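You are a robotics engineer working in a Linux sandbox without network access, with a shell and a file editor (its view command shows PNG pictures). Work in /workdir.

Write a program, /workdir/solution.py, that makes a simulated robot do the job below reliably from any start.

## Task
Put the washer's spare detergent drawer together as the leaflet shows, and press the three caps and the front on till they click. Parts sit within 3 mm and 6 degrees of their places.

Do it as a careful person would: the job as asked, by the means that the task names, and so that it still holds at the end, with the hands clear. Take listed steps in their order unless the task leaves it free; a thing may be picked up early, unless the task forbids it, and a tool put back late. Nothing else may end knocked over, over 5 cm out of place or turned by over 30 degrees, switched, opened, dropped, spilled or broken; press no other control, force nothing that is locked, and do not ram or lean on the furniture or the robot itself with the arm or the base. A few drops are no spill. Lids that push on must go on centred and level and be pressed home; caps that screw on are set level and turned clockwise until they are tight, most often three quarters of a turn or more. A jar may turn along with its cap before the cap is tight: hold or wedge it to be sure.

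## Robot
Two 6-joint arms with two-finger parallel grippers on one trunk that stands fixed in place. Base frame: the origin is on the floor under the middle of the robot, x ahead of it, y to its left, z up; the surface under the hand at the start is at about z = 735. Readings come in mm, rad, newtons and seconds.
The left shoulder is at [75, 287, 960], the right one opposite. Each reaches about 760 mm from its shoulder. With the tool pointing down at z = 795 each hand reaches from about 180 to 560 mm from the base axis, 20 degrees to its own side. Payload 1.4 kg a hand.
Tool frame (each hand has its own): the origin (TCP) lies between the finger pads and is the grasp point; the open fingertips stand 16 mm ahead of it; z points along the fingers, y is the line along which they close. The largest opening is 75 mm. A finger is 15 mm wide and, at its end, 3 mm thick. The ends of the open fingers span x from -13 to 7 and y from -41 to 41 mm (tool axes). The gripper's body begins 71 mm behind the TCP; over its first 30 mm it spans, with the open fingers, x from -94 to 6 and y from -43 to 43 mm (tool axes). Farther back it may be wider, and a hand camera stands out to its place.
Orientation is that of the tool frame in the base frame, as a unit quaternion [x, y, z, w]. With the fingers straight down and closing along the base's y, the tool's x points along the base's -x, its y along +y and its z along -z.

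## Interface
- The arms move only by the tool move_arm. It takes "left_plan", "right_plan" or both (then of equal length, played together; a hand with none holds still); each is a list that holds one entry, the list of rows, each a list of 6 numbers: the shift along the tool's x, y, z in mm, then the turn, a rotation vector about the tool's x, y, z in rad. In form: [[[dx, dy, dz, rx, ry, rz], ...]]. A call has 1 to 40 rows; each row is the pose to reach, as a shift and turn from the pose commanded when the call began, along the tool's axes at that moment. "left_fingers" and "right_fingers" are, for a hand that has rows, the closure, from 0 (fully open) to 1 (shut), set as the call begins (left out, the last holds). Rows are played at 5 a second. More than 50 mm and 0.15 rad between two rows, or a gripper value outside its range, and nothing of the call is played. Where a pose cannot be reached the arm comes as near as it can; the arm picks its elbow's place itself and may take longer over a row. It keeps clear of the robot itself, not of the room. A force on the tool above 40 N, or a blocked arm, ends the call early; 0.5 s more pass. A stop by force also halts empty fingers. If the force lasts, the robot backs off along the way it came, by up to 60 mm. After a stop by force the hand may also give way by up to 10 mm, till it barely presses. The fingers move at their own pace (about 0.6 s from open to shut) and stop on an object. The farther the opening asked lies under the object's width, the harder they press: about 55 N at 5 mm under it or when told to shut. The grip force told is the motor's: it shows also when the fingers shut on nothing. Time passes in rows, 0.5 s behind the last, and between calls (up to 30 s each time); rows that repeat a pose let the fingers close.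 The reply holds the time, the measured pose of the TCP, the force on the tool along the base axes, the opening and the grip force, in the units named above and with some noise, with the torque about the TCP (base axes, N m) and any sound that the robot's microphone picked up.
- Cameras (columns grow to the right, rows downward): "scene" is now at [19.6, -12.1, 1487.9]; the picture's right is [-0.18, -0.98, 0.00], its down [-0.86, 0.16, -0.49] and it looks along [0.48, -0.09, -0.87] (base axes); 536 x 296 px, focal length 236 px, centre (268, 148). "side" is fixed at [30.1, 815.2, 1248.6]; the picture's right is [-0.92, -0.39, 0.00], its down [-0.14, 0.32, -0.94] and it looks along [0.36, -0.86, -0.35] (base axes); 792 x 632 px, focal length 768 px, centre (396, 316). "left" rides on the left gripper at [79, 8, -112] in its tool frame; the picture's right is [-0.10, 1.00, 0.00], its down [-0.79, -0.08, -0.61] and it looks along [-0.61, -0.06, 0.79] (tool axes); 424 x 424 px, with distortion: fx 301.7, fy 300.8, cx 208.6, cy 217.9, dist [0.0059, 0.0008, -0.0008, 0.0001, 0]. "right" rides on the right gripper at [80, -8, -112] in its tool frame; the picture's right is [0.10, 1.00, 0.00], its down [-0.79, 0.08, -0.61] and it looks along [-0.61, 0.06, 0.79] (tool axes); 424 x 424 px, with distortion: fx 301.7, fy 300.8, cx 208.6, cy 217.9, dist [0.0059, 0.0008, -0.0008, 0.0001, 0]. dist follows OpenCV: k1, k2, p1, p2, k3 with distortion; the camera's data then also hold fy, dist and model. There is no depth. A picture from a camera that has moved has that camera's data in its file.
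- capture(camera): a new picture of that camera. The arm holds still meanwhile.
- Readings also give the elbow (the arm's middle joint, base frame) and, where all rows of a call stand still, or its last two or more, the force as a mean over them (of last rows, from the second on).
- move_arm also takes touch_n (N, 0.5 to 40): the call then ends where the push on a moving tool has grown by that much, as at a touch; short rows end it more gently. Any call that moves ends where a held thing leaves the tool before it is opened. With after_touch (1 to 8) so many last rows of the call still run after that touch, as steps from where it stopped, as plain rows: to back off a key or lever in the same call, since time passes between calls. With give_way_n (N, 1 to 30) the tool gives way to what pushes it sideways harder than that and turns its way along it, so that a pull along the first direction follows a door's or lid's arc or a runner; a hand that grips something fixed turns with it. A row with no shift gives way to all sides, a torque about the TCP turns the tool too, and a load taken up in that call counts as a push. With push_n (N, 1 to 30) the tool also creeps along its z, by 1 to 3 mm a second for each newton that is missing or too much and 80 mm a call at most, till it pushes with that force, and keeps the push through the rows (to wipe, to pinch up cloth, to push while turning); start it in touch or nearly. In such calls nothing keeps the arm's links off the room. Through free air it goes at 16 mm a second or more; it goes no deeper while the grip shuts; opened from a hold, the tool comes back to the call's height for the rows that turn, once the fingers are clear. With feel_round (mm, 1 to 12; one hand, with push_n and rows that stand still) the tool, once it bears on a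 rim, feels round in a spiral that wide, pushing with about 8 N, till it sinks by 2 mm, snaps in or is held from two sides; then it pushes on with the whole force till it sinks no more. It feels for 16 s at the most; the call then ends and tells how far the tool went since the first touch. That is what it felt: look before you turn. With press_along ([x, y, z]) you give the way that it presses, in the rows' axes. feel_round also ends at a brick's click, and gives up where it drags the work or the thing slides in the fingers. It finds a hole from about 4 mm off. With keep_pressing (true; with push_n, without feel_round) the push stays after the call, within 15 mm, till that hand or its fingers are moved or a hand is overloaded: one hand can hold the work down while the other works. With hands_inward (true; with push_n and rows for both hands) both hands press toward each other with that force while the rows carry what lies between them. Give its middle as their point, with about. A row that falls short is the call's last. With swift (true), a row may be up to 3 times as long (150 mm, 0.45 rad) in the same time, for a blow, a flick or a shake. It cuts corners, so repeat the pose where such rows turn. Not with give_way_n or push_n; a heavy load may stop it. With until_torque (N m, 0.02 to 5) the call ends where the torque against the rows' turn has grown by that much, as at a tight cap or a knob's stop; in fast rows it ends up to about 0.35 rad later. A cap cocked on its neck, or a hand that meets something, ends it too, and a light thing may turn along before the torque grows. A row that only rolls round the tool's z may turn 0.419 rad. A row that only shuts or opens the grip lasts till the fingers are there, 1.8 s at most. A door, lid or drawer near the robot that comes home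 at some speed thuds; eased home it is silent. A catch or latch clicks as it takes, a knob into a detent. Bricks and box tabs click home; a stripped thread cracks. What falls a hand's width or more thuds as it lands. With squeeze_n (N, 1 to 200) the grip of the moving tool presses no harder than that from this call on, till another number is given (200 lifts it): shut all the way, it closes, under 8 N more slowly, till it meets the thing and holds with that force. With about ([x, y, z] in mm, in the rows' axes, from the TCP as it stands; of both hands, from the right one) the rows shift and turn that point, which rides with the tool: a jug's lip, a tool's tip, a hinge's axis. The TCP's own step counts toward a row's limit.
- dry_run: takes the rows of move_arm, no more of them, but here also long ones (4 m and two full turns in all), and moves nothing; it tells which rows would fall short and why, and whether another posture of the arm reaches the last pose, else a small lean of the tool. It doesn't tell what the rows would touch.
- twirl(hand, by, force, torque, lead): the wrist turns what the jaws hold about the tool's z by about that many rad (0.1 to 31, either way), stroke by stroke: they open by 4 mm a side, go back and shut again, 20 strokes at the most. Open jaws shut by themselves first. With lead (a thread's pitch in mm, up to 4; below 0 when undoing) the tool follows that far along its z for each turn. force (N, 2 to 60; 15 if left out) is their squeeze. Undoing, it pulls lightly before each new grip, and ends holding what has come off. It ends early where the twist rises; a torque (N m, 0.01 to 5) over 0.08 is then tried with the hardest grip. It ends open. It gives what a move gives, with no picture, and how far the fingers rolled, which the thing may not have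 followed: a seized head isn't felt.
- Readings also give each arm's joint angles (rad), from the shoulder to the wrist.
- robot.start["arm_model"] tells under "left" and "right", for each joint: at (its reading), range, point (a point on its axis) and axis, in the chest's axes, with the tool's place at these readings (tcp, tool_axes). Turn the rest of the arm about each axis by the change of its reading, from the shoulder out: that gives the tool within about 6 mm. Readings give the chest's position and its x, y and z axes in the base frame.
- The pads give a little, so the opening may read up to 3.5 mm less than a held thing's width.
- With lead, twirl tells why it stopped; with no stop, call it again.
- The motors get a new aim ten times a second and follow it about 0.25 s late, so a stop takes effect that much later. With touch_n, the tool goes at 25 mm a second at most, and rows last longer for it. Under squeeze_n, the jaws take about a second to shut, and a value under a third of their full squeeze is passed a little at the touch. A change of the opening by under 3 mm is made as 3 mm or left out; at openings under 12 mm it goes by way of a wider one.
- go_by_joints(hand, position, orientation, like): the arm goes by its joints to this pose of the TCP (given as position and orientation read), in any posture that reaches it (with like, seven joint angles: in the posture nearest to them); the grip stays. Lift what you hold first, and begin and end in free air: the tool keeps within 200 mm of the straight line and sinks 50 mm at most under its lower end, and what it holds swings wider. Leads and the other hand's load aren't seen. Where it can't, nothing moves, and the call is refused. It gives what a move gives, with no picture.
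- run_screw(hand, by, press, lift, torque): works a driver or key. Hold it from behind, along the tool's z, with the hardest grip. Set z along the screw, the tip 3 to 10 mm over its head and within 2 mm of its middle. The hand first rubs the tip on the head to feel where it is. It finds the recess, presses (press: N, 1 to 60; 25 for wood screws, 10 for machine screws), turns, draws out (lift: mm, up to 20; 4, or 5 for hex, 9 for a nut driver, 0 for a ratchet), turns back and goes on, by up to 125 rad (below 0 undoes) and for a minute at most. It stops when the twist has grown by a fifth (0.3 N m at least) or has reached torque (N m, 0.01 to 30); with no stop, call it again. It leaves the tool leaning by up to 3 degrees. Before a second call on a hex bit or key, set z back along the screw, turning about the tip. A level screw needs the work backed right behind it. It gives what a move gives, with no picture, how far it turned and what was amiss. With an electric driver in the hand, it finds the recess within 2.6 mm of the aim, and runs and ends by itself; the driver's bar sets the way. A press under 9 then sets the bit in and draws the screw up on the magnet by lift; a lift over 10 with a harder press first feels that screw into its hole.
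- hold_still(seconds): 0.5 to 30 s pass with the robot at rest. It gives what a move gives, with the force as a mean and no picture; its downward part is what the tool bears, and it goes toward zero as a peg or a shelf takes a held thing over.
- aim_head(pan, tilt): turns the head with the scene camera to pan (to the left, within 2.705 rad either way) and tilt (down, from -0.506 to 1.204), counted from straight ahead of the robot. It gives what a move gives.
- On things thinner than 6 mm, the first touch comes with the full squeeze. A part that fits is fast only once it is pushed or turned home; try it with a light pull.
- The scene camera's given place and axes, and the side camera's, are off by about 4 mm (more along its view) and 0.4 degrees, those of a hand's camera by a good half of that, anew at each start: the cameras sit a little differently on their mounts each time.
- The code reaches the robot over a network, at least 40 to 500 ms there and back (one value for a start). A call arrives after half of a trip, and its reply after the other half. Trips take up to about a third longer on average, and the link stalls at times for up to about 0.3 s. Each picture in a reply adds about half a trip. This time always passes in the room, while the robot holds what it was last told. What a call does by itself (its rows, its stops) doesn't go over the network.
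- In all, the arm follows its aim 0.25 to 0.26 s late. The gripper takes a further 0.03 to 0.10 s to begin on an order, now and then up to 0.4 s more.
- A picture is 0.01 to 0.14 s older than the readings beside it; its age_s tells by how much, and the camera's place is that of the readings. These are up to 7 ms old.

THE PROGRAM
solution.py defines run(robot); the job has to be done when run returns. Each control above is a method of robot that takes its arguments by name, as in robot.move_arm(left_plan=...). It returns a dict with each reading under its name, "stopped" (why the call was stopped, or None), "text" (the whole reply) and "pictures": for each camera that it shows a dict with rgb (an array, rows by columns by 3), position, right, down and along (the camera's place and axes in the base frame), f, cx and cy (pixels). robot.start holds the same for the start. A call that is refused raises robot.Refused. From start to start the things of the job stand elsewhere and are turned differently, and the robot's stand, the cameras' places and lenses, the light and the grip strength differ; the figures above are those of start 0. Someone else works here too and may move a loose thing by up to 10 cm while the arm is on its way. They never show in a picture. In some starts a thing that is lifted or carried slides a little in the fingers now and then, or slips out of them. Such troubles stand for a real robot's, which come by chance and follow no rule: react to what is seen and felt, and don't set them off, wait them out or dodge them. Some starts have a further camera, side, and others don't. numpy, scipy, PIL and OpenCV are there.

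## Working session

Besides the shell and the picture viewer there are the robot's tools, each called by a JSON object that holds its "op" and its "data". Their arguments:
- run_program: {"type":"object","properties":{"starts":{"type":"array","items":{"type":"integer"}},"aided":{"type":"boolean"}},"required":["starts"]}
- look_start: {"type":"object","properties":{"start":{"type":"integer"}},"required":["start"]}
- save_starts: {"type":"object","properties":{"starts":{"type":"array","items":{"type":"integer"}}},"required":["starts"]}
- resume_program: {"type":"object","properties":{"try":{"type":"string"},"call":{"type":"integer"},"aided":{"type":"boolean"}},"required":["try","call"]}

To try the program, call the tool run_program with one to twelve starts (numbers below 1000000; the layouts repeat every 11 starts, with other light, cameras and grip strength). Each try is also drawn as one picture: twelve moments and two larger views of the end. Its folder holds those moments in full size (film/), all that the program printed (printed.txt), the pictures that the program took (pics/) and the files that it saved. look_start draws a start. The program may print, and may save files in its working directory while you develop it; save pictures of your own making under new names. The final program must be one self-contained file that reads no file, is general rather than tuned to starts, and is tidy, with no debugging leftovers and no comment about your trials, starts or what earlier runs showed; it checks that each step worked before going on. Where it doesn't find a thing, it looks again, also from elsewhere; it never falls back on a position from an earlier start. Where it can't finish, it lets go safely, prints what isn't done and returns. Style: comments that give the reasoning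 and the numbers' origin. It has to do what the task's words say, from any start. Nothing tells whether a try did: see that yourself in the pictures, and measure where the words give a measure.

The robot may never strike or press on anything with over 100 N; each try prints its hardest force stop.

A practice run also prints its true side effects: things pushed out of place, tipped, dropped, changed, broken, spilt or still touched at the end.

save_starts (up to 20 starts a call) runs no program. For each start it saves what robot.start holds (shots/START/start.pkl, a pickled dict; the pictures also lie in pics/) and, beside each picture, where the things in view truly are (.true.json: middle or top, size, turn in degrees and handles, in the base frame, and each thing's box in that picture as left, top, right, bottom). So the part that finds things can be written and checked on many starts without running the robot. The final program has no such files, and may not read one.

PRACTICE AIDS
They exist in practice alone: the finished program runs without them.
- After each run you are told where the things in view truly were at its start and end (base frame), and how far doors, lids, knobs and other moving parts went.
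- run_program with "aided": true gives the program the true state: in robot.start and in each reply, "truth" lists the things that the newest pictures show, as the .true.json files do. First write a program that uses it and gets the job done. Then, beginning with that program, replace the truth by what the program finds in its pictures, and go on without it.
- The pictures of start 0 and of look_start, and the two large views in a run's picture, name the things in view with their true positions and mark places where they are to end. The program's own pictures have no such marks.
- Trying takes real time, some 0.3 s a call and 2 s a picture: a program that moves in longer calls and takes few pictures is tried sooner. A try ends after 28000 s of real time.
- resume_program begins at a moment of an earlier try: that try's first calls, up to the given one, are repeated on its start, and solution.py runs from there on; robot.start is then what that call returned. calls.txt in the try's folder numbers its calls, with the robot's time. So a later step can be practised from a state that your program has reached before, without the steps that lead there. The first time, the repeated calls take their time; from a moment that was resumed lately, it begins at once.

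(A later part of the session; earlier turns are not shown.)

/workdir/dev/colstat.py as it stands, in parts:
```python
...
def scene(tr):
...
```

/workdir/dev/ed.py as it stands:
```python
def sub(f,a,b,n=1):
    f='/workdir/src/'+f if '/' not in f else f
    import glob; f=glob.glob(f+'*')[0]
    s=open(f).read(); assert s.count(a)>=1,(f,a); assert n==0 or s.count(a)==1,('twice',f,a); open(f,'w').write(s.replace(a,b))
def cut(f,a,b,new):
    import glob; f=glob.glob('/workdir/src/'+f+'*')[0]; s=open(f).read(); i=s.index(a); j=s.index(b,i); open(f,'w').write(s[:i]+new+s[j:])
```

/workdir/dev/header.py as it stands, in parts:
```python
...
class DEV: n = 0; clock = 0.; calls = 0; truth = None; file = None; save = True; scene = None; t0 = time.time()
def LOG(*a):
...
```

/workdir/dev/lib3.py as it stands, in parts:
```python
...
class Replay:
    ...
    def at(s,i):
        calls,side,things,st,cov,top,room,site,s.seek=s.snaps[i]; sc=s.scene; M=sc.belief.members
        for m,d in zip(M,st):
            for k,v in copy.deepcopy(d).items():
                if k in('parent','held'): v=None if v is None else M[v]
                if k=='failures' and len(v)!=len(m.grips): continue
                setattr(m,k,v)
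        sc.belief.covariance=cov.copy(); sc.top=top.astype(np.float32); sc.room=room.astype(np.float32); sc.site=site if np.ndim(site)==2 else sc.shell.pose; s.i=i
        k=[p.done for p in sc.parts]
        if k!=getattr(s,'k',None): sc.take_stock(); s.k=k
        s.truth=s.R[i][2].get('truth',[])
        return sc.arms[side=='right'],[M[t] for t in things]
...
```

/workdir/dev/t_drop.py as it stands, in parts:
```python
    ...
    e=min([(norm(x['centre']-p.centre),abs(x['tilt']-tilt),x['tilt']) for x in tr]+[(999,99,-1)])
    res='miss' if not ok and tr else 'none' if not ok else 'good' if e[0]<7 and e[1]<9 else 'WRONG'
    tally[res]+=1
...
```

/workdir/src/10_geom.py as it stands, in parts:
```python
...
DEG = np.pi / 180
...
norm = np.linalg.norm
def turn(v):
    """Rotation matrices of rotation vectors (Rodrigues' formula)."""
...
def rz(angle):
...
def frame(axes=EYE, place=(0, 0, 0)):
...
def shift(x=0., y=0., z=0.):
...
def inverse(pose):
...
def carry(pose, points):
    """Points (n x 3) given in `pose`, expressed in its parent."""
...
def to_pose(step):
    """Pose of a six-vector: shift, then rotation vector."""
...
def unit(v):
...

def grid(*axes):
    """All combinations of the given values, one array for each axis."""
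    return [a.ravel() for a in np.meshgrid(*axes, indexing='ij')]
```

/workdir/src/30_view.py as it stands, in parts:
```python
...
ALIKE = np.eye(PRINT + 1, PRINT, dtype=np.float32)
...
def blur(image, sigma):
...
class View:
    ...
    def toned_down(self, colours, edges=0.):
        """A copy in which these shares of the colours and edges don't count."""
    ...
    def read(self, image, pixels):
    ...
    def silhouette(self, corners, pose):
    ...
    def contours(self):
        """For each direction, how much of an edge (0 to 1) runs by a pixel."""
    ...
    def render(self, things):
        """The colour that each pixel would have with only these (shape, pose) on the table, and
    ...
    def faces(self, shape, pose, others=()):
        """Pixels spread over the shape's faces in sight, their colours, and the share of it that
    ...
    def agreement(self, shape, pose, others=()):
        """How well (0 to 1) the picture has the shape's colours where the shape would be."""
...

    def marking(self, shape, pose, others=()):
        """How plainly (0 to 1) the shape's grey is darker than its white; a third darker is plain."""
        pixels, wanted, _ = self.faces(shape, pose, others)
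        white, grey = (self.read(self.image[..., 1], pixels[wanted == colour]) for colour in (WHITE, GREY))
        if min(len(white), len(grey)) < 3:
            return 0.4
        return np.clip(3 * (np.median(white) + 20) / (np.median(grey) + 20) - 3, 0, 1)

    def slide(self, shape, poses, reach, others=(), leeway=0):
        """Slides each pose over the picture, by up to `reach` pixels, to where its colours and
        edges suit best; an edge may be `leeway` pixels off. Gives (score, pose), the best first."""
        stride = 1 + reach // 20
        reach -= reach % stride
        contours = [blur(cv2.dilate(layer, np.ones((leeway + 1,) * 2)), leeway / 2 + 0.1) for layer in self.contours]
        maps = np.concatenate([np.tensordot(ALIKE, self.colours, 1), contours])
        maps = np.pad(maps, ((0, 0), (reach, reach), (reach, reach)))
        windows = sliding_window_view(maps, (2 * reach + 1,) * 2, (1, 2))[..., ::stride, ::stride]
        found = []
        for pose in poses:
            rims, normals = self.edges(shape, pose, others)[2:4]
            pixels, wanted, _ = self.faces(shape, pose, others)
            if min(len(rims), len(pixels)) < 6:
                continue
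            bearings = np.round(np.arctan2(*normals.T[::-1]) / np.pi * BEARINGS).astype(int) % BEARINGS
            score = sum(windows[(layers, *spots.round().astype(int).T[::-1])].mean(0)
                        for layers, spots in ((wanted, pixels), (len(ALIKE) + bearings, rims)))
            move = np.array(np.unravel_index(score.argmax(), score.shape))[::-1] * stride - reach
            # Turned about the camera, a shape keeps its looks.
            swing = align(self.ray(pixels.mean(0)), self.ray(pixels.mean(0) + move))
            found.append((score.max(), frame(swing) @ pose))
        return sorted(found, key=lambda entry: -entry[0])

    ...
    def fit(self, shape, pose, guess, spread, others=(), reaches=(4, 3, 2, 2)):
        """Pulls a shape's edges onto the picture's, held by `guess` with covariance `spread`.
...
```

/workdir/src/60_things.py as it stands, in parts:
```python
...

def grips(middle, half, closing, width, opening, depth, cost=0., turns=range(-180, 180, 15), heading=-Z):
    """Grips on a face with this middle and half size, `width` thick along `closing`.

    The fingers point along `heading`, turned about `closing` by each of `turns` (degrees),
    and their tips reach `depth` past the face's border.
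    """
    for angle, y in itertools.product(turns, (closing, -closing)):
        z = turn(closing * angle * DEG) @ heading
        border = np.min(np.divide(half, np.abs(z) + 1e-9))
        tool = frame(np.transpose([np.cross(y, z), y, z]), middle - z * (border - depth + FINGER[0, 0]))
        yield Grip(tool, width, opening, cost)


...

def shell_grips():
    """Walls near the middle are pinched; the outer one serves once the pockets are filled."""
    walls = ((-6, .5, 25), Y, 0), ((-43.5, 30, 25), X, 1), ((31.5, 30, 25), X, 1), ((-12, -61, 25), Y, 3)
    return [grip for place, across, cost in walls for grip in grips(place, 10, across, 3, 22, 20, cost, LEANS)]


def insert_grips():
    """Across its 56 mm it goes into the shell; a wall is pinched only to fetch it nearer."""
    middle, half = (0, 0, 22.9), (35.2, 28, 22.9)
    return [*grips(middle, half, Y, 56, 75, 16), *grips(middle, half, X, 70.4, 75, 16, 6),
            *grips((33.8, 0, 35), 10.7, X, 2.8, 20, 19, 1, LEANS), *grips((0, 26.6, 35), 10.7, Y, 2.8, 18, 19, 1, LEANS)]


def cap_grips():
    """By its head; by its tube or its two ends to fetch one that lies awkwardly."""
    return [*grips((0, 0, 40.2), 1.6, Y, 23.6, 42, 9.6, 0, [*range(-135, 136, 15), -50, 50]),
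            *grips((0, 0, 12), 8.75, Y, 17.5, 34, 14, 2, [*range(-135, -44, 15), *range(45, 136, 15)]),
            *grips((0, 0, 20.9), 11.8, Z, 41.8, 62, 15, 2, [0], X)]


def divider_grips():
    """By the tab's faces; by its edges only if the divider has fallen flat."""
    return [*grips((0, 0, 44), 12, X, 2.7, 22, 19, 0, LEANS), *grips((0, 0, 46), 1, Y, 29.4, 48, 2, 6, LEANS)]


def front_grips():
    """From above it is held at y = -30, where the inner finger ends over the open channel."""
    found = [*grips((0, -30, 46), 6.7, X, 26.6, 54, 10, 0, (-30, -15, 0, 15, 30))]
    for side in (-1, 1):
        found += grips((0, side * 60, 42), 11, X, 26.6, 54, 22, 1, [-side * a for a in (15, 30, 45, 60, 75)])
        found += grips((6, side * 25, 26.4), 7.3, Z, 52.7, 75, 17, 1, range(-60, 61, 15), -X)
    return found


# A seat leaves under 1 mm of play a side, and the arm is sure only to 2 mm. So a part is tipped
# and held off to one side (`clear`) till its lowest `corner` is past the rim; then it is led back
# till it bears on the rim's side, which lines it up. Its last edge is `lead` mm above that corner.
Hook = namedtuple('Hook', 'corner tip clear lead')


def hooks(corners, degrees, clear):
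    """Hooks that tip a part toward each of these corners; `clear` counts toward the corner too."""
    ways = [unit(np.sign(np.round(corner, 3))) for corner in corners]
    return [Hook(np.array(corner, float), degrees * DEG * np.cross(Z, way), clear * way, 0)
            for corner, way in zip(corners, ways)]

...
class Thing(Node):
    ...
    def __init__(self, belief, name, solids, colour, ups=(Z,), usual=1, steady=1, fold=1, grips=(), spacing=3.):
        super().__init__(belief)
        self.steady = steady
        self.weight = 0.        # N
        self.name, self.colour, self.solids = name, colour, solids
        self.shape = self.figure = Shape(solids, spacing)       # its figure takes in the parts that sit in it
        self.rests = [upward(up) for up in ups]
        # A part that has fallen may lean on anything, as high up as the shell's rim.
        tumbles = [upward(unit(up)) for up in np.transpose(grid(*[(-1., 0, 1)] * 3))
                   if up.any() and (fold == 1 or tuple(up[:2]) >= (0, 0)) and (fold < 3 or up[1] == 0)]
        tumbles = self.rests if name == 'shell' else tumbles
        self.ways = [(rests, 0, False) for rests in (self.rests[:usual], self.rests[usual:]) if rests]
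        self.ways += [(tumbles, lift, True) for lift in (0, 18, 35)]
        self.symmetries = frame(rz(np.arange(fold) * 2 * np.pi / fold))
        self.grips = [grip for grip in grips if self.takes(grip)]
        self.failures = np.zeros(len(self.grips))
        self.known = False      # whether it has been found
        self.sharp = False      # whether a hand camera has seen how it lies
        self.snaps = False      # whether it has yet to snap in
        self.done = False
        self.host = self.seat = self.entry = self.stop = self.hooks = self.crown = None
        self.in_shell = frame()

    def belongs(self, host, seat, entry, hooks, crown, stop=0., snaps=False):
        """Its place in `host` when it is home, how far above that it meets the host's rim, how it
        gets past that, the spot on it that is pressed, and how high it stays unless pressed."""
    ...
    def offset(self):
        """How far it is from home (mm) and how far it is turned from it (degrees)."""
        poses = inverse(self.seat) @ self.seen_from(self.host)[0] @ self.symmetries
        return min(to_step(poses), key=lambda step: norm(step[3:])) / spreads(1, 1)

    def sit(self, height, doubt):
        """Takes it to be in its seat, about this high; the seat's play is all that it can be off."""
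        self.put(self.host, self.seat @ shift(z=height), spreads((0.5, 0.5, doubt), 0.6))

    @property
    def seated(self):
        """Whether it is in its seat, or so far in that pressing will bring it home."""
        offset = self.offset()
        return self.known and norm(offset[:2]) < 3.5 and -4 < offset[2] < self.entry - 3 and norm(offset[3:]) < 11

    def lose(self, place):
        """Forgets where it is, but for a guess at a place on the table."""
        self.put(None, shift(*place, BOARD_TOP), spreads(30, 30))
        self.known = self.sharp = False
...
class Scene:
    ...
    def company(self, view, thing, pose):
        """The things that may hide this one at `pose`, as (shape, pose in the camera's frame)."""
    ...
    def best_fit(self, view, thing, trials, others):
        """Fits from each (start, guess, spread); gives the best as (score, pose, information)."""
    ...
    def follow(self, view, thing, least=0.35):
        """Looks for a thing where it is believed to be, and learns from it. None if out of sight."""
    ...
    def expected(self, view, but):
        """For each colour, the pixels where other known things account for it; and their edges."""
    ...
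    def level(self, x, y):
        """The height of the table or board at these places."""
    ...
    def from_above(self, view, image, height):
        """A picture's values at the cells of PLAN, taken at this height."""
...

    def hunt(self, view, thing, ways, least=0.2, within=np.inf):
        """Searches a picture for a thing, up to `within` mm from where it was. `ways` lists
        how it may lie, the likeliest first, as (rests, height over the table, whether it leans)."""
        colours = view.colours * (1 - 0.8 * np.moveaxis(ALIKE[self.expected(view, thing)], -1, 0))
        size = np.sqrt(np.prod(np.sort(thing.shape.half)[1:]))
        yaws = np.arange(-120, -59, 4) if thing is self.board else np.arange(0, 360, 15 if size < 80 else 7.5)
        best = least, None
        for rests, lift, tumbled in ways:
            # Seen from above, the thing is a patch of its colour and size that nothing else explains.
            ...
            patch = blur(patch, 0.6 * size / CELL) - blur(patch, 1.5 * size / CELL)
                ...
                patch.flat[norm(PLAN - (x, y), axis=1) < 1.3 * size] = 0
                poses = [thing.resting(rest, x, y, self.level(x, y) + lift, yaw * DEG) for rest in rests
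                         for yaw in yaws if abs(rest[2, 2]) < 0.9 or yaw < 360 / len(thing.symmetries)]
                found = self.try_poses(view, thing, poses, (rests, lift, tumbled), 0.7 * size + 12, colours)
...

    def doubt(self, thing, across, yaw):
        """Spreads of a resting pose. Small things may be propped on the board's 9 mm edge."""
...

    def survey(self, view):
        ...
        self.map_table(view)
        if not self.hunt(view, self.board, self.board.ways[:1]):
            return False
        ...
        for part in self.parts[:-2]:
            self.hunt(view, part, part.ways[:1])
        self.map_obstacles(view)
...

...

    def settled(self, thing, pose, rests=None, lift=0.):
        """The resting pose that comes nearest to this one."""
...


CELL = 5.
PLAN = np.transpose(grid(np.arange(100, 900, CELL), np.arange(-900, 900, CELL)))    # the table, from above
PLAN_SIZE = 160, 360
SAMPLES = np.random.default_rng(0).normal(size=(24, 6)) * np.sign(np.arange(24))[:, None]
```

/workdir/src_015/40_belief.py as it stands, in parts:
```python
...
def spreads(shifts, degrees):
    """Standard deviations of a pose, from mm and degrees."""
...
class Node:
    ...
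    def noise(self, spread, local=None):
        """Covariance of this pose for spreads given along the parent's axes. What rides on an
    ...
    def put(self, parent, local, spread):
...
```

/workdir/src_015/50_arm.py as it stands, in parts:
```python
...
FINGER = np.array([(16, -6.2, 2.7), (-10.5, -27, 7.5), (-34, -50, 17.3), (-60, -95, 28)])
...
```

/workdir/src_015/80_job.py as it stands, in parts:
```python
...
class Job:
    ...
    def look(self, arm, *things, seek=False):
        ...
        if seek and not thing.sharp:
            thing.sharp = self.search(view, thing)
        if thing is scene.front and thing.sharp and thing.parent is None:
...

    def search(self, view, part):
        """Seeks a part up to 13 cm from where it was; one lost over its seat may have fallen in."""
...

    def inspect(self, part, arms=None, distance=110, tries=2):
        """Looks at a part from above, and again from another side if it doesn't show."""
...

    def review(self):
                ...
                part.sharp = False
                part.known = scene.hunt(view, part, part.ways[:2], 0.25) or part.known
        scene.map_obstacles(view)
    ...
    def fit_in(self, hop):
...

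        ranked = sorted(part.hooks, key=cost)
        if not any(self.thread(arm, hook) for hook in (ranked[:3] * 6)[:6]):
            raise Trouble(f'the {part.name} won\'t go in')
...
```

```bash
cd /workdir/dev && cat > x6.py <<'EOF'
from ed import *
# ---- things
cut('60','def grips(middle','def shell_grips','''def grips(middle, half, closing, width, opening, depth, cost=0., turns=range(-180, 180, 15), heading=-Z, sink=0.):
    """Grips on a face with this middle and half size, `width` thick along `closing`.

    The fingers point along `heading`, turned about `closing` by each of `turns` (degrees),
    and their tips reach `depth` past the face's border; from there they feel their way down
    by up to `sink`.
    """
    for angle, y in itertools.product(turns, (closing, -closing)):
        z = turn(closing * angle * DEG) @ heading
        border = np.min(np.divide(half, np.abs(z) + 1e-9))
        tool = frame(np.transpose([np.cross(y, z), y, z]), middle - z * (border - depth + FINGER[0, 0]))
        yield Grip(tool, width, opening, cost, sink)


Grip = namedtuple('Grip', 'tool width opening cost sink')
LEANS = range(-45, 46, 15)
TAB = 29.4


''')
cut('60','def insert_grips','def cap_grips','''def insert_grips():
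    """Across its 56 mm it goes into the shell; the other grips only turn it over or fetch it."""
    middle, half = (0, 0, 22.9), (35.2, 28, 22.9)
    return [*grips(middle, half, Y, 56, 75, 16), *grips(middle, half, X, 70.4, 75, 16, 16),
            *grips(middle, half, Z, 45.7, 70, 16, 2, heading=X),
            *grips((33.8, 0, 35), 10.7, X, 2.8, 20, 19, 1, LEANS),
            *grips((0, 26.6, 35), 10.7, Y, 2.8, 18, 19, 1, LEANS)]


''')
cut('60','def divider_grips','# A seat leaves','''def divider_grips():
    """By the tab's faces. One that has fallen is taken by its faces wherever they stand free, or
    by two edges; those are so thin that the fingertips go down till they touch what it lies on."""
    found = [*grips((0, 0, 44), 12, X, 2.7, 22, 19, 0, LEANS), *grips((0, 0, 48), 8, Y, TAB, 48, 16, 1, (-20, 0, 20))]
    found += grips((0, 0, 16), (1, 28.4, 16), X, 2.7, 22, 16, 2, range(60, 301, 30))
    edges = [((0, 0, 47), Y, TAB, 1), ((0, 0, 9), Y, 56.8, 4), ((0, 0, 23), Y, 56.8, 4), ((0, 0, 28), Z, 55.9, 4)]
    edges += [((0, side * 22.5, 16), Z, 31.7, 6) for side in (-1, 1)]
    for middle, closing, width, cost in edges:
        found += grips(middle, 0, closing, width, width + 18, -3, cost, LEANS, X, 9)
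    return found


def front_grips():
    """From above it is held at y = -30, where the inner finger ends over the open channel. The
    other grips turn it over: by its corners, and across its height from before or behind."""
    found = [*grips((0, -30, 46), 6.7, X, 26.6, 54, 10, 0, (-30, -15, 0, 15, 30))]
    for side in (-1, 1):
        found += grips((0, side * 60, 42), 11, X, 26.6, 54, 22, 1, [-side * a for a in (15, 30, 45, 60, 75)])
        found += grips((0, side * 63, 9), 9, X, 26.6, 54, 18, 2, [side * a for a in (15, 30, 45, 60)], Z)
        found += grips((6, side * 25, 26.4), 7.3, Z, 52.7, 75, 17, 1, range(-60, 61, 15), -X)
        found += grips((8, side * 30, 26.4), 0, Z, 52.7, 75, 0, 2, [side * a for a in (0, 15, 30, 45, 60)], X)
    return found


''')
cut('60','        # A part that has fallen may lean','        self.symmetries','''        self.ways = self.rests[:usual], self.rests[usual:]
        self.size = np.sqrt(np.prod(np.sort(self.shape.half)[1:]))      # half its width as it shows from above
''')
sub('60','self.failures = np.zeros(len(self.grips))','self.failures = np.zeros((2, len(self.grips)))     # by arm and grip')
sub('60','''        self.in_shell = frame()

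''','''        self.in_shell = frame()
        self.source = None      # where it was last picked up

''')
cut('60','    def hunt(self','    def doubt(','''    def patches(self, view, thing, clues, lift, within, apart):
        """Places, the likeliest first, where these clues make a patch of the thing's size when
        seen from above; with `apart`, one that stands out from its surroundings."""
        patch = self.from_above(view, clues, self.level(*PLAN.T) + lift) * (self.top > 0)
        patch = blur(patch, 0.6 * thing.size / CELL) - apart * blur(patch, 1.5 * thing.size / CELL)
        patch.flat[norm(PLAN - thing.centre[:2], axis=1) > within] = 0
        while patch.max() > 0.01:
            spot = PLAN[patch.argmax()]
            patch.flat[norm(PLAN - spot, axis=1) < 1.3 * thing.size] = 0
            yield spot

    def hunt(self, view, thing, ways, least, within=np.inf):
        """Searches a picture for a thing that rests on the table, up to `within` mm from where it
        was. `ways` are lists of its rests, the likelier first. Gives the pose or None."""
        view = view.toned_down(0.8 * self.expected(view, thing)[0])
        spots = self.patches(view, thing, view.colours[thing.colour], thing.shape.half.min(), within, True)
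        yaws = np.arange(-120, -59, 4) if thing is self.board else np.arange(0, 360, 15 if thing.size < 80 else 7.5)
        best = least, None
        for rests, (x, y) in itertools.product(filter(len, ways), itertools.islice(spots, 4)):
            if best[1] is not None and best[0] > 0.55:
                break
            poses = [thing.resting(rest, x, y, self.level(x, y), yaw * DEG) for rest in rests
                     for yaw in yaws if abs(rest[2, 2]) < 0.9 or yaw < 360 / len(thing.symmetries)]
            found = self.try_poses(view, thing, poses, rests)
            # An odd way of lying has to fit clearly better than a likelier one.
            if found[0] > best[0] + 0.03 * (best[1] is not None):
                best = found
        LOG('      hunt', thing.name, round(best[0], 2), best[1] is not None)  # DEV
        return best

    def try_poses(self, view, thing, poses, rests):
        """The best fit near any of these resting poses, as (score, pose)."""
        camera = view.camera.pose
        others = self.company(view, thing, poses[0])
        reach = int((0.7 * thing.size + 12) * view.focal[0] / norm(poses[0][:3, 3] - camera[:3, 3]))
        # Sliding ignores perspective, so the best poses are set down anew and slid again.
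        for keep in 8, 6, 4:
            found = view.slide(thing.figure, inverse(camera) @ poses, reach, others)
            poses = [self.settled(thing, camera @ pose, rests) for _, pose in found[:keep]]
            poses, reach = np.reshape(poses, (-1, 4, 4)), reach // 2 + 2
        spread = self.doubt(thing, 30, 20) + spreads(2, 0.3)
        trials = [(pose, pose, thing.noise(spread, camera @ pose)) for pose in inverse(camera) @ poses]
        score, pose, _ = self.best_fit(view, thing, trials, others)
        if pose is None:
            return 0., None
        score *= min(view.faces(thing.figure, pose, others)[2] / 0.5, 1)
        # A piece of a shirt has more of its colour all round it.
        outside = cv2.distanceTransform(1 - view.silhouette(thing.figure.corners, pose), cv2.DIST_L2, 3)
        ring = view.colours[thing.colour][(outside > 2) & (outside < 7)]
        return score * (1 - ring.sum() / max(len(ring), 1)), camera @ pose

    def tumbles(self, view, part, clues):
        """Poses, in the camera's frame, in which a fallen part might explain these clues; the best
        80 of some thousand chance ones, each slid to where it suits best."""
        into, found = inverse(view.camera.pose), []
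        # The broad shell can only tilt; any turn of another part lies within 15 degrees of a sample.
        turns = Rotation.random(1300 if len(part.symmetries) < 3 else 430, RANDOM).as_matrix()
        if part is self.shell:
            turns = rz(np.arange(0, 360, 1.5) * DEG) @ turn(RANDOM.normal(size=(240, 3)) * 6 * DEG)
        for x, y in itertools.islice(self.patches(view, part, clues, 20, NEARBY, False), 3):
            # Most reach down to the table or the shell's floor, a few lie on the shell's rim.
            poses = np.array([into @ part.resting(axes, x, y, self.level(x, y) + 3 + 30 * RANDOM.random() ** 3, 0.)
                              for axes in turns])
            reach = int((0.7 * part.size + 8) * view.focal[0] / norm(poses[0, :3, 3]))
            slid = view.slide(part.figure, poses[part.breadth(poses) > 0.3], reach, leeway=4)
            # Chance alone scores 0.8; what is more than that counts by the area that bears it out.
            found += [((score - 0.8) * np.sqrt(part.breadth(pose)), pose) for score, pose in slid]
        return [pose for _, pose in ranked(found)[:80]]

    def rummage(self, view, part, likely):
        """Searches a picture for a part that has fallen and may lean on anything, and tries the
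        `likely` poses too. Gives (score, pose)."""
        camera, shape = view.camera.pose, part.figure
        colours, rims = self.expected(view, part)
        # A part shows by its colour where that isn't expected, and by edges that are new.
        clues = np.tensordot(ALIKE[part.colour], view.colours, 1) * (
            0.3 * (1 - colours[part.colour]) ** 2 + view.contours.max(0) * (1 - rims))
        view = view.toned_down(0.25 * colours, 0.7 * rims)

        def judge(pose, reaches=(8, 6, 4, 3)):
            others = self.company(view, part, camera @ pose)
            pose, share, _ = view.fit(shape, pose, pose, np.diag(spreads(5, 12) ** 2), others, reaches)
            corners = carry(camera @ pose, shape.corners)
            low = corners[:, 2].min() - self.level(*corners.mean(0)[:2])
            # What is seen edge-on or in part fits by chance too easily; nothing floats or sinks in.
            trust = min(part.breadth(pose) / 0.5, 1) * min(view.faces(shape, pose, others)[2] / 0.8, 1)
            trust *= np.exp(-((low - np.clip(low, -2, 40)) / 8) ** 2)
            return trust * share * (0.3 + 0.7 * view.agreement(shape, pose, others)), pose

        def varied(pose, change):
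            return judge(pose @ frame(place=shape.middle) @ change @ frame(place=-shape.middle))

        likely = [judge(inverse(camera) @ pose) for pose in likely]
        fits = ranked([*map(judge, self.tumbles(view, part, clues)), *likely])
        for _ in range(2):
            fits = ranked(fits + [varied(pose, to_pose(RANDOM.normal(size=6) * spreads(3, 12)))
                                  for _, pose in fits[:5] for _ in range(6)])
        # A boxy part has much the same outline when it lies on another side, but other faces are plain.
        flips = [frame(flip) for flip in Rotation.create_group('O').as_matrix()
                 if np.abs(np.abs(flip) @ shape.half - shape.half).max() < 0.4 * shape.half.max()]
        twins = ranked([varied(pose, flip) for _, pose in fits[:1] for flip in flips])
        fits = [judge(pose, (3, 2, 2)) for _, pose in fits[:5] + twins[:10] + likely]
        fits = [(score * view.plainness(shape, pose, self.company(view, part, camera @ pose)), camera @ pose)
                for score, pose in fits]
        LOG('      rummage', part.name, np.round([score for score, _ in fits], 2))  # DEV
        return ranked([*fits, (0., None)])[0]

    def adopt(self, view, thing, pose, resting=True):
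        """Takes a thing to be at a pose that a search gave, if there is one."""
        if pose is None:
            return False
        thing.put(None, self.settled(thing, pose) if resting else pose,
                  self.doubt(thing, 8, 5) if resting else spreads(8, 12))
        thing.known, thing.sharp = True, view.camera is not self.head
        self.follow(view, thing, 0.)
        return True

    def search(self, view, part):
        """Seeks a part near where it was, however it lies. Fits that are right score over 0.55
        on the open table, and over 0.3 among other things."""
        score, pose = self.hunt(view, part, part.ways, 0.2, NEARBY)
        if score > 0.55:
            return self.adopt(view, part, pose)
        likely = [pose] * (pose is not None) + [part.pose] * part.known
        # One that was lost over its seat may have fallen in.
        if part.host and part.host.done and norm(part.offset()[:2]) < NEARBY:
            likely += [part.host.pose @ part.seat @ shift(z=z) for z in np.linspace(0, part.entry - 4, 4)]
        score, pose = self.rummage(view, part, likely)
        if score < 0.3:
            return False
        middle = part.shape.middle[None]
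        rest = self.settled(part, pose)
        resting = (norm(carry(rest, middle) - carry(pose, middle)) < 6
                   and max(rest[2, :3] @ (pose @ turned)[2, :3] for turned in part.symmetries) > np.cos(5 * DEG))
        self.adopt(view, part, pose, resting)
        if part.host and part.host.done and part.seated:
            part.sit(max(part.offset()[2], 0), 4)
            self.follow(view, part, 0.)
        return True

''')
sub('60','''        if not self.hunt(view, self.board, self.board.ways[:1]):''','''        if not self.adopt(view, self.board, self.hunt(view, self.board, self.board.ways, 0.2)[1]):''')
sub('60','''            self.hunt(view, part, part.ways[:1])''','''            self.adopt(view, part, self.hunt(view, part, part.ways[:1], 0.2)[1])''')
sub('60','def settled(self, thing, pose, rests=None, lift=0.):','def settled(self, thing, pose, rests=None):')
sub('60','self.level(x, y) + lift\n        spin','self.level(x, y)\n        spin')
sub('60','''    @property
    def centre(self):''','''    def breadth(self, poses):
        """How much of it a camera sees at these poses in its frame, against its broadest side."""
        facing = np.abs(unit(poses[..., None, :3, 3]) @ poses[..., :3, :3])[..., 0, :]
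        return facing @ unit(1 / self.shape.half)

    @property
    def centre(self):''')
sub('60','SAMPLES = np.random.default_rng(0).normal(','NEARBY = 130.       # how far round a place a hand camera searches\nRANDOM = np.random.default_rng(0)\nSAMPLES = RANDOM.normal(')
sub('10','''def grid(*axes):''','''def ranked(entries):
    """Entries that begin with a score, the best first."""
    return sorted(entries, key=lambda entry: -entry[0])


def grid(*axes):''')
sub('30','return sorted(found, key=lambda entry: -entry[0])','return ranked(found)')
sub('30','''    def marking(self''','''    def plainness(self, shape, pose, others=()):
        """How free of stray edges (0 to 1) the picture is where the shape's faces would be. A change
        of brightness by 1 % a pixel is shading, one by 5 % an edge."""
        pixels = self.faces(shape, pose, others)[0]
        light = np.log(self.image.sum(-1) + 60)
        slope = np.hypot(*(cv2.Sobel(light, -1, *order, scale=1 / 8) for order in ((1, 0), (0, 1))))
        stray = np.clip((slope - 0.01) / 0.04, 0, 1) * (1 - self.render([(shape, pose), *others])[1])
        return np.exp(-2 * self.read(stray, pixels).mean()) if len(pixels) else 0.

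    def marking(self''')
# ---- job: search moved to the scene
cut('80','    def search(self, view, part):','    def inspect(','')
sub('80','thing.sharp = self.search(view, thing)','thing.sharp = scene.search(view, thing)')
sub('80','part.known = scene.hunt(view, part, part.ways[:2], 0.25) or part.known','scene.adopt(view, part, scene.hunt(view, part, part.ways, 0.25)[1])')
sub('80','ranked = sorted(part.hooks, key=cost)','best = sorted(part.hooks, key=cost)[:3]')
sub('80','(ranked[:3] * 6)[:6]','(best * 6)[:6]')
EOF
python3 x6.py; sed -i 's/e\[0\]<7 and/e[0]<13 and/; s/if .hunt. in a\[0\]/if "hunt" in a[0] or "rummage" in a[0]/' t_drop.py
sed -i "s/if k=='failures' and len(v)!=len(m.grips): continue/if k=='failures' and np.shape(v)!=np.shape(m.failures): continue/" lib3.py
export OMP_NUM_THREADS=1; (timeout 570 python3 t_drop.py "there" 0 > o0.txt 2>&1 &) ; timeout 570 python3 t_drop.py "there" 1 > o1.txt 2>&1; sleep 5; cut -c1-220 o0.txt o1.txt
```

```text
15:11 143 yellow insert WRONG err 15 tilt 33/34 15s [(np.float64(0.25), True), (array([0.44, 0.44, 0.44, 0.44, 0.43, 0.33, 0.44, 0.44, 0.32, 0.23, 0.21, 0.23, 0.2 , 0.15, 0.14, 0.  , 0.14, 0.17, 0.2 , 0.13]),)]
15:11 165 green insert WRONG err 13 tilt 100/101 2s [(np.float64(0.56), True)]
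15:12 56 first divider WRONG err 18 tilt 80/103 8s [(0.2, False), (array([0.54, 0.5 , 0.49, 0.51, 0.5 , 0.38, 0.38, 0.13, 0.13, 0.22, 0.13, 0.12, 0.2 , 0.09, 0.09, 0.08, 0.06]),)]
15:12 124 green insert miss err 90 tilt 0/0 11s [(np.float64(0.38), True), (array([0.1 , 0.13, 0.11, 0.08, 0.07, 0.11, 0.11, 0.1 , 0.1 , 0.07, 0.07, 0.09, 0.09, 0.03, 0.04, 0.13, 0.01]),)]
15:14 93 second divider miss err 7 tilt 0/46 8s [(np.float64(0.22), True), (array([0.15, 0.18, 0.16, 0.17, 0.16, 0.15, 0.15, 0.15, 0.13, 0.01, 0.01, 0.01, 0.01, 0.1 , 0.04, 0.04, 0.05, 0.06]),)]
15:14 96 second divider miss err 7 tilt 0/46 8s [(0.2, False), (array([0.19, 0.19, 0.19, 0.19, 0.19, 0.19, 0.19, 0.13, 0.13, 0.1 , 0.1 , 0.08, 0.08, 0.04, 0.04, 0.05, 0.04]),)]
15:14 101 second divider miss err 66 tilt 0/46 8s [(0.2, False), (array([0.21, 0.21, 0.21, 0.22, 0.21, 0.21, 0.21, 0.13, 0.13, 0.12, 0.12, 0.06, 0.07, 0.08, 0.11, 0.1 , 0.09]),)]
15:15 75 first divider WRONG err 7 tilt 73/62 7s [(np.float64(0.22), True), (array([0.39, 0.39, 0.39, 0.39, 0.39, 0.4 , 0.4 , 0.19, 0.19, 0.15, 0.2 , 0.2 , 0.15, 0.39, 0.01, 0.02, 0.02, 0.02]),)]
15:15 83 first divider WRONG err 4 tilt 71/62 8s [(np.float64(0.2), True), (array([0.36, 0.36, 0.36, 0.36, 0.36, 0.36, 0.36, 0.18, 0.18, 0.15, 0.15, 0.12, 0.12, 0.11, 0.03, 0.04, 0.05, 0.04]),)]
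15:15 293 green insert miss err 33 tilt 0/26 14s [(np.float64(0.25), True), (array([0.2 , 0.21, 0.18, 0.18, 0.16, 0.19, 0.19, 0.18, 0.18, 0.23, 0.23, 0.16, 0.16, 0.19, 0.2 , 0.15, 0.12, 0.13, 0.12, 0.1 ]),)]
15:17 116 second divider miss err 8 tilt 0/3 7s [(0.2, False), (array([0.22, 0.22, 0.21, 0.23, 0.26, 0.23, 0.23, 0.16, 0.16, 0.15, 0.15, 0.14, 0.14, 0.06, 0.06, 0.1 , 0.1 ]),)]
15:17 118 second divider miss err 8 tilt 0/3 7s [(np.float64(0.28), True), (array([0.15, 0.16, 0.16, 0.16, 0.16, 0.15, 0.16, 0.11, 0.11, 0.1 , 0.09, 0.07, 0.05, 0.14, 0.07, 0.05, 0.05, 0.04]),)]
15:17 123 second divider miss err 89 tilt 0/3 7s [(np.float64(0.21), True), (array([0.16, 0.14, 0.12, 0.13, 0.14, 0.1 , 0.1 , 0.12, 0.12, 0.08, 0.08, 0.04, 0.04, 0.14, 0.11, 0.18, 0.13, 0.1 ]),)]
15:17 193 yellow insert WRONG err 14 tilt 2/0 0s [(np.float64(0.84), True)]
15:17 212 green insert WRONG err 14 tilt 11/11 0s [(np.float64(0.66), True)]
{'good': 66, 'time': 324, 'WRONG': 7, 'miss': 8}
15:18 85 first divider miss err 102 tilt 54/66 7s [(0.2, False), (array([0.1 , 0.12, 0.12, 0.12, 0.11, 0.11, 0.11, 0.1 , 0.1 , 0.09, 0.09, 0.05, 0.04, 0.01]),)]
15:18 87 first divider miss err 102 tilt 54/66 8s [(np.float64(0.2), True), (array([0.27, 0.24, 0.24, 0.27, 0.24, 0.25, 0.26, 0.19, 0.18, 0.12, 0.13, 0.13, 0.12, 0.01, 0.  ]),)]
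15:18 331 front WRONG err 34 tilt 177/0 17s [(np.float64(0.39), True), (array([0.45, 0.46, 0.47, 0.42, 0.4 , 0.47, 0.29, 0.29, 0.22, 0.1 , 0.08, 0.08, 0.02, 0.38, 0.09]),)]
15:18 603 yellow cap WRONG err 17 tilt 2/0 0s [(np.float64(0.74), True)]
15:19 84 first divider WRONG err 6 tilt 85/98 8s [(np.float64(0.27), True), (array([0.5 , 0.49, 0.49, 0.5 , 0.49, 0.5 , 0.5 , 0.26, 0.26, 0.2 , 0.2 , 0.18, 0.18, 0.5 , 0.05, 0.05, 0.04, 0.02]),)]
15:19 175 first divider miss err 102 tilt 0/65 7s [(0.2, False), (array([0.2 , 0.19, 0.2 , 0.18, 0.21, 0.19, 0.19, 0.16, 0.16, 0.08, 0.08, 0.09, 0.09]),)]
15:19 272 second divider miss err 22 tilt 89/79 8s [(np.float64(0.22), True), (array([0.19, 0.19, 0.15, 0.15, 0.2 , 0.17, 0.15, 0.12, 0.12, 0.15, 0.14, 0.15, 0.15, 0.09, 0.09, 0.04, 0.05, 0.05, 0.04]),)]
15:19 286 second divider miss err 117 tilt 0/79 7s [(0.2, False), (array([0.18, 0.2 , 0.2 , 0.19, 0.21, 0.21, 0.21, 0.18, 0.18, 0.15, 0.15, 0.12, 0.12, 0.1 , 0.1 , 0.04, 0.03]),)]
15:19 591 yellow cap WRONG err 14 tilt 36/0 4s [(np.float64(0.52), True), (array([0.41, 0.33, 0.46, 0.36, 0.42, 0.34, 0.36, 0.35, 0.33, 0.36, 0.38, 0.32, 0.35, 0.35, 0.41]),)]
15:20 182 blue insert miss err 33 tilt 0/13 13s [(np.float64(0.33), True), (array([0.2 , 0.18, 0.19, 0.2 , 0.2 , 0.2 , 0.2 , 0.19, 0.2 , 0.16, 0.16, 0.14, 0.15, 0.24, 0.24, 0.2 , 0.06, 0.18, 0.14, 0.13]),)]
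15:20 212 blue insert miss err 28 tilt 102/12 14s [(np.float64(0.28), True), (array([0.18, 0.18, 0.29, 0.15, 0.16, 0.18, 0.18, 0.13, 0.13, 0.16, 0.16, 0.13, 0.13, 0.13, 0.14, 0.2 , 0.05, 0.01, 0.09, 0.14, 0.14]),)]
15:20 435 blue cap WRONG err 24 tilt 85/85 0s [(np.float64(0.75), True)]
{'good': 69, 'time': 321, 'miss': 7, 'WRONG': 5}
```

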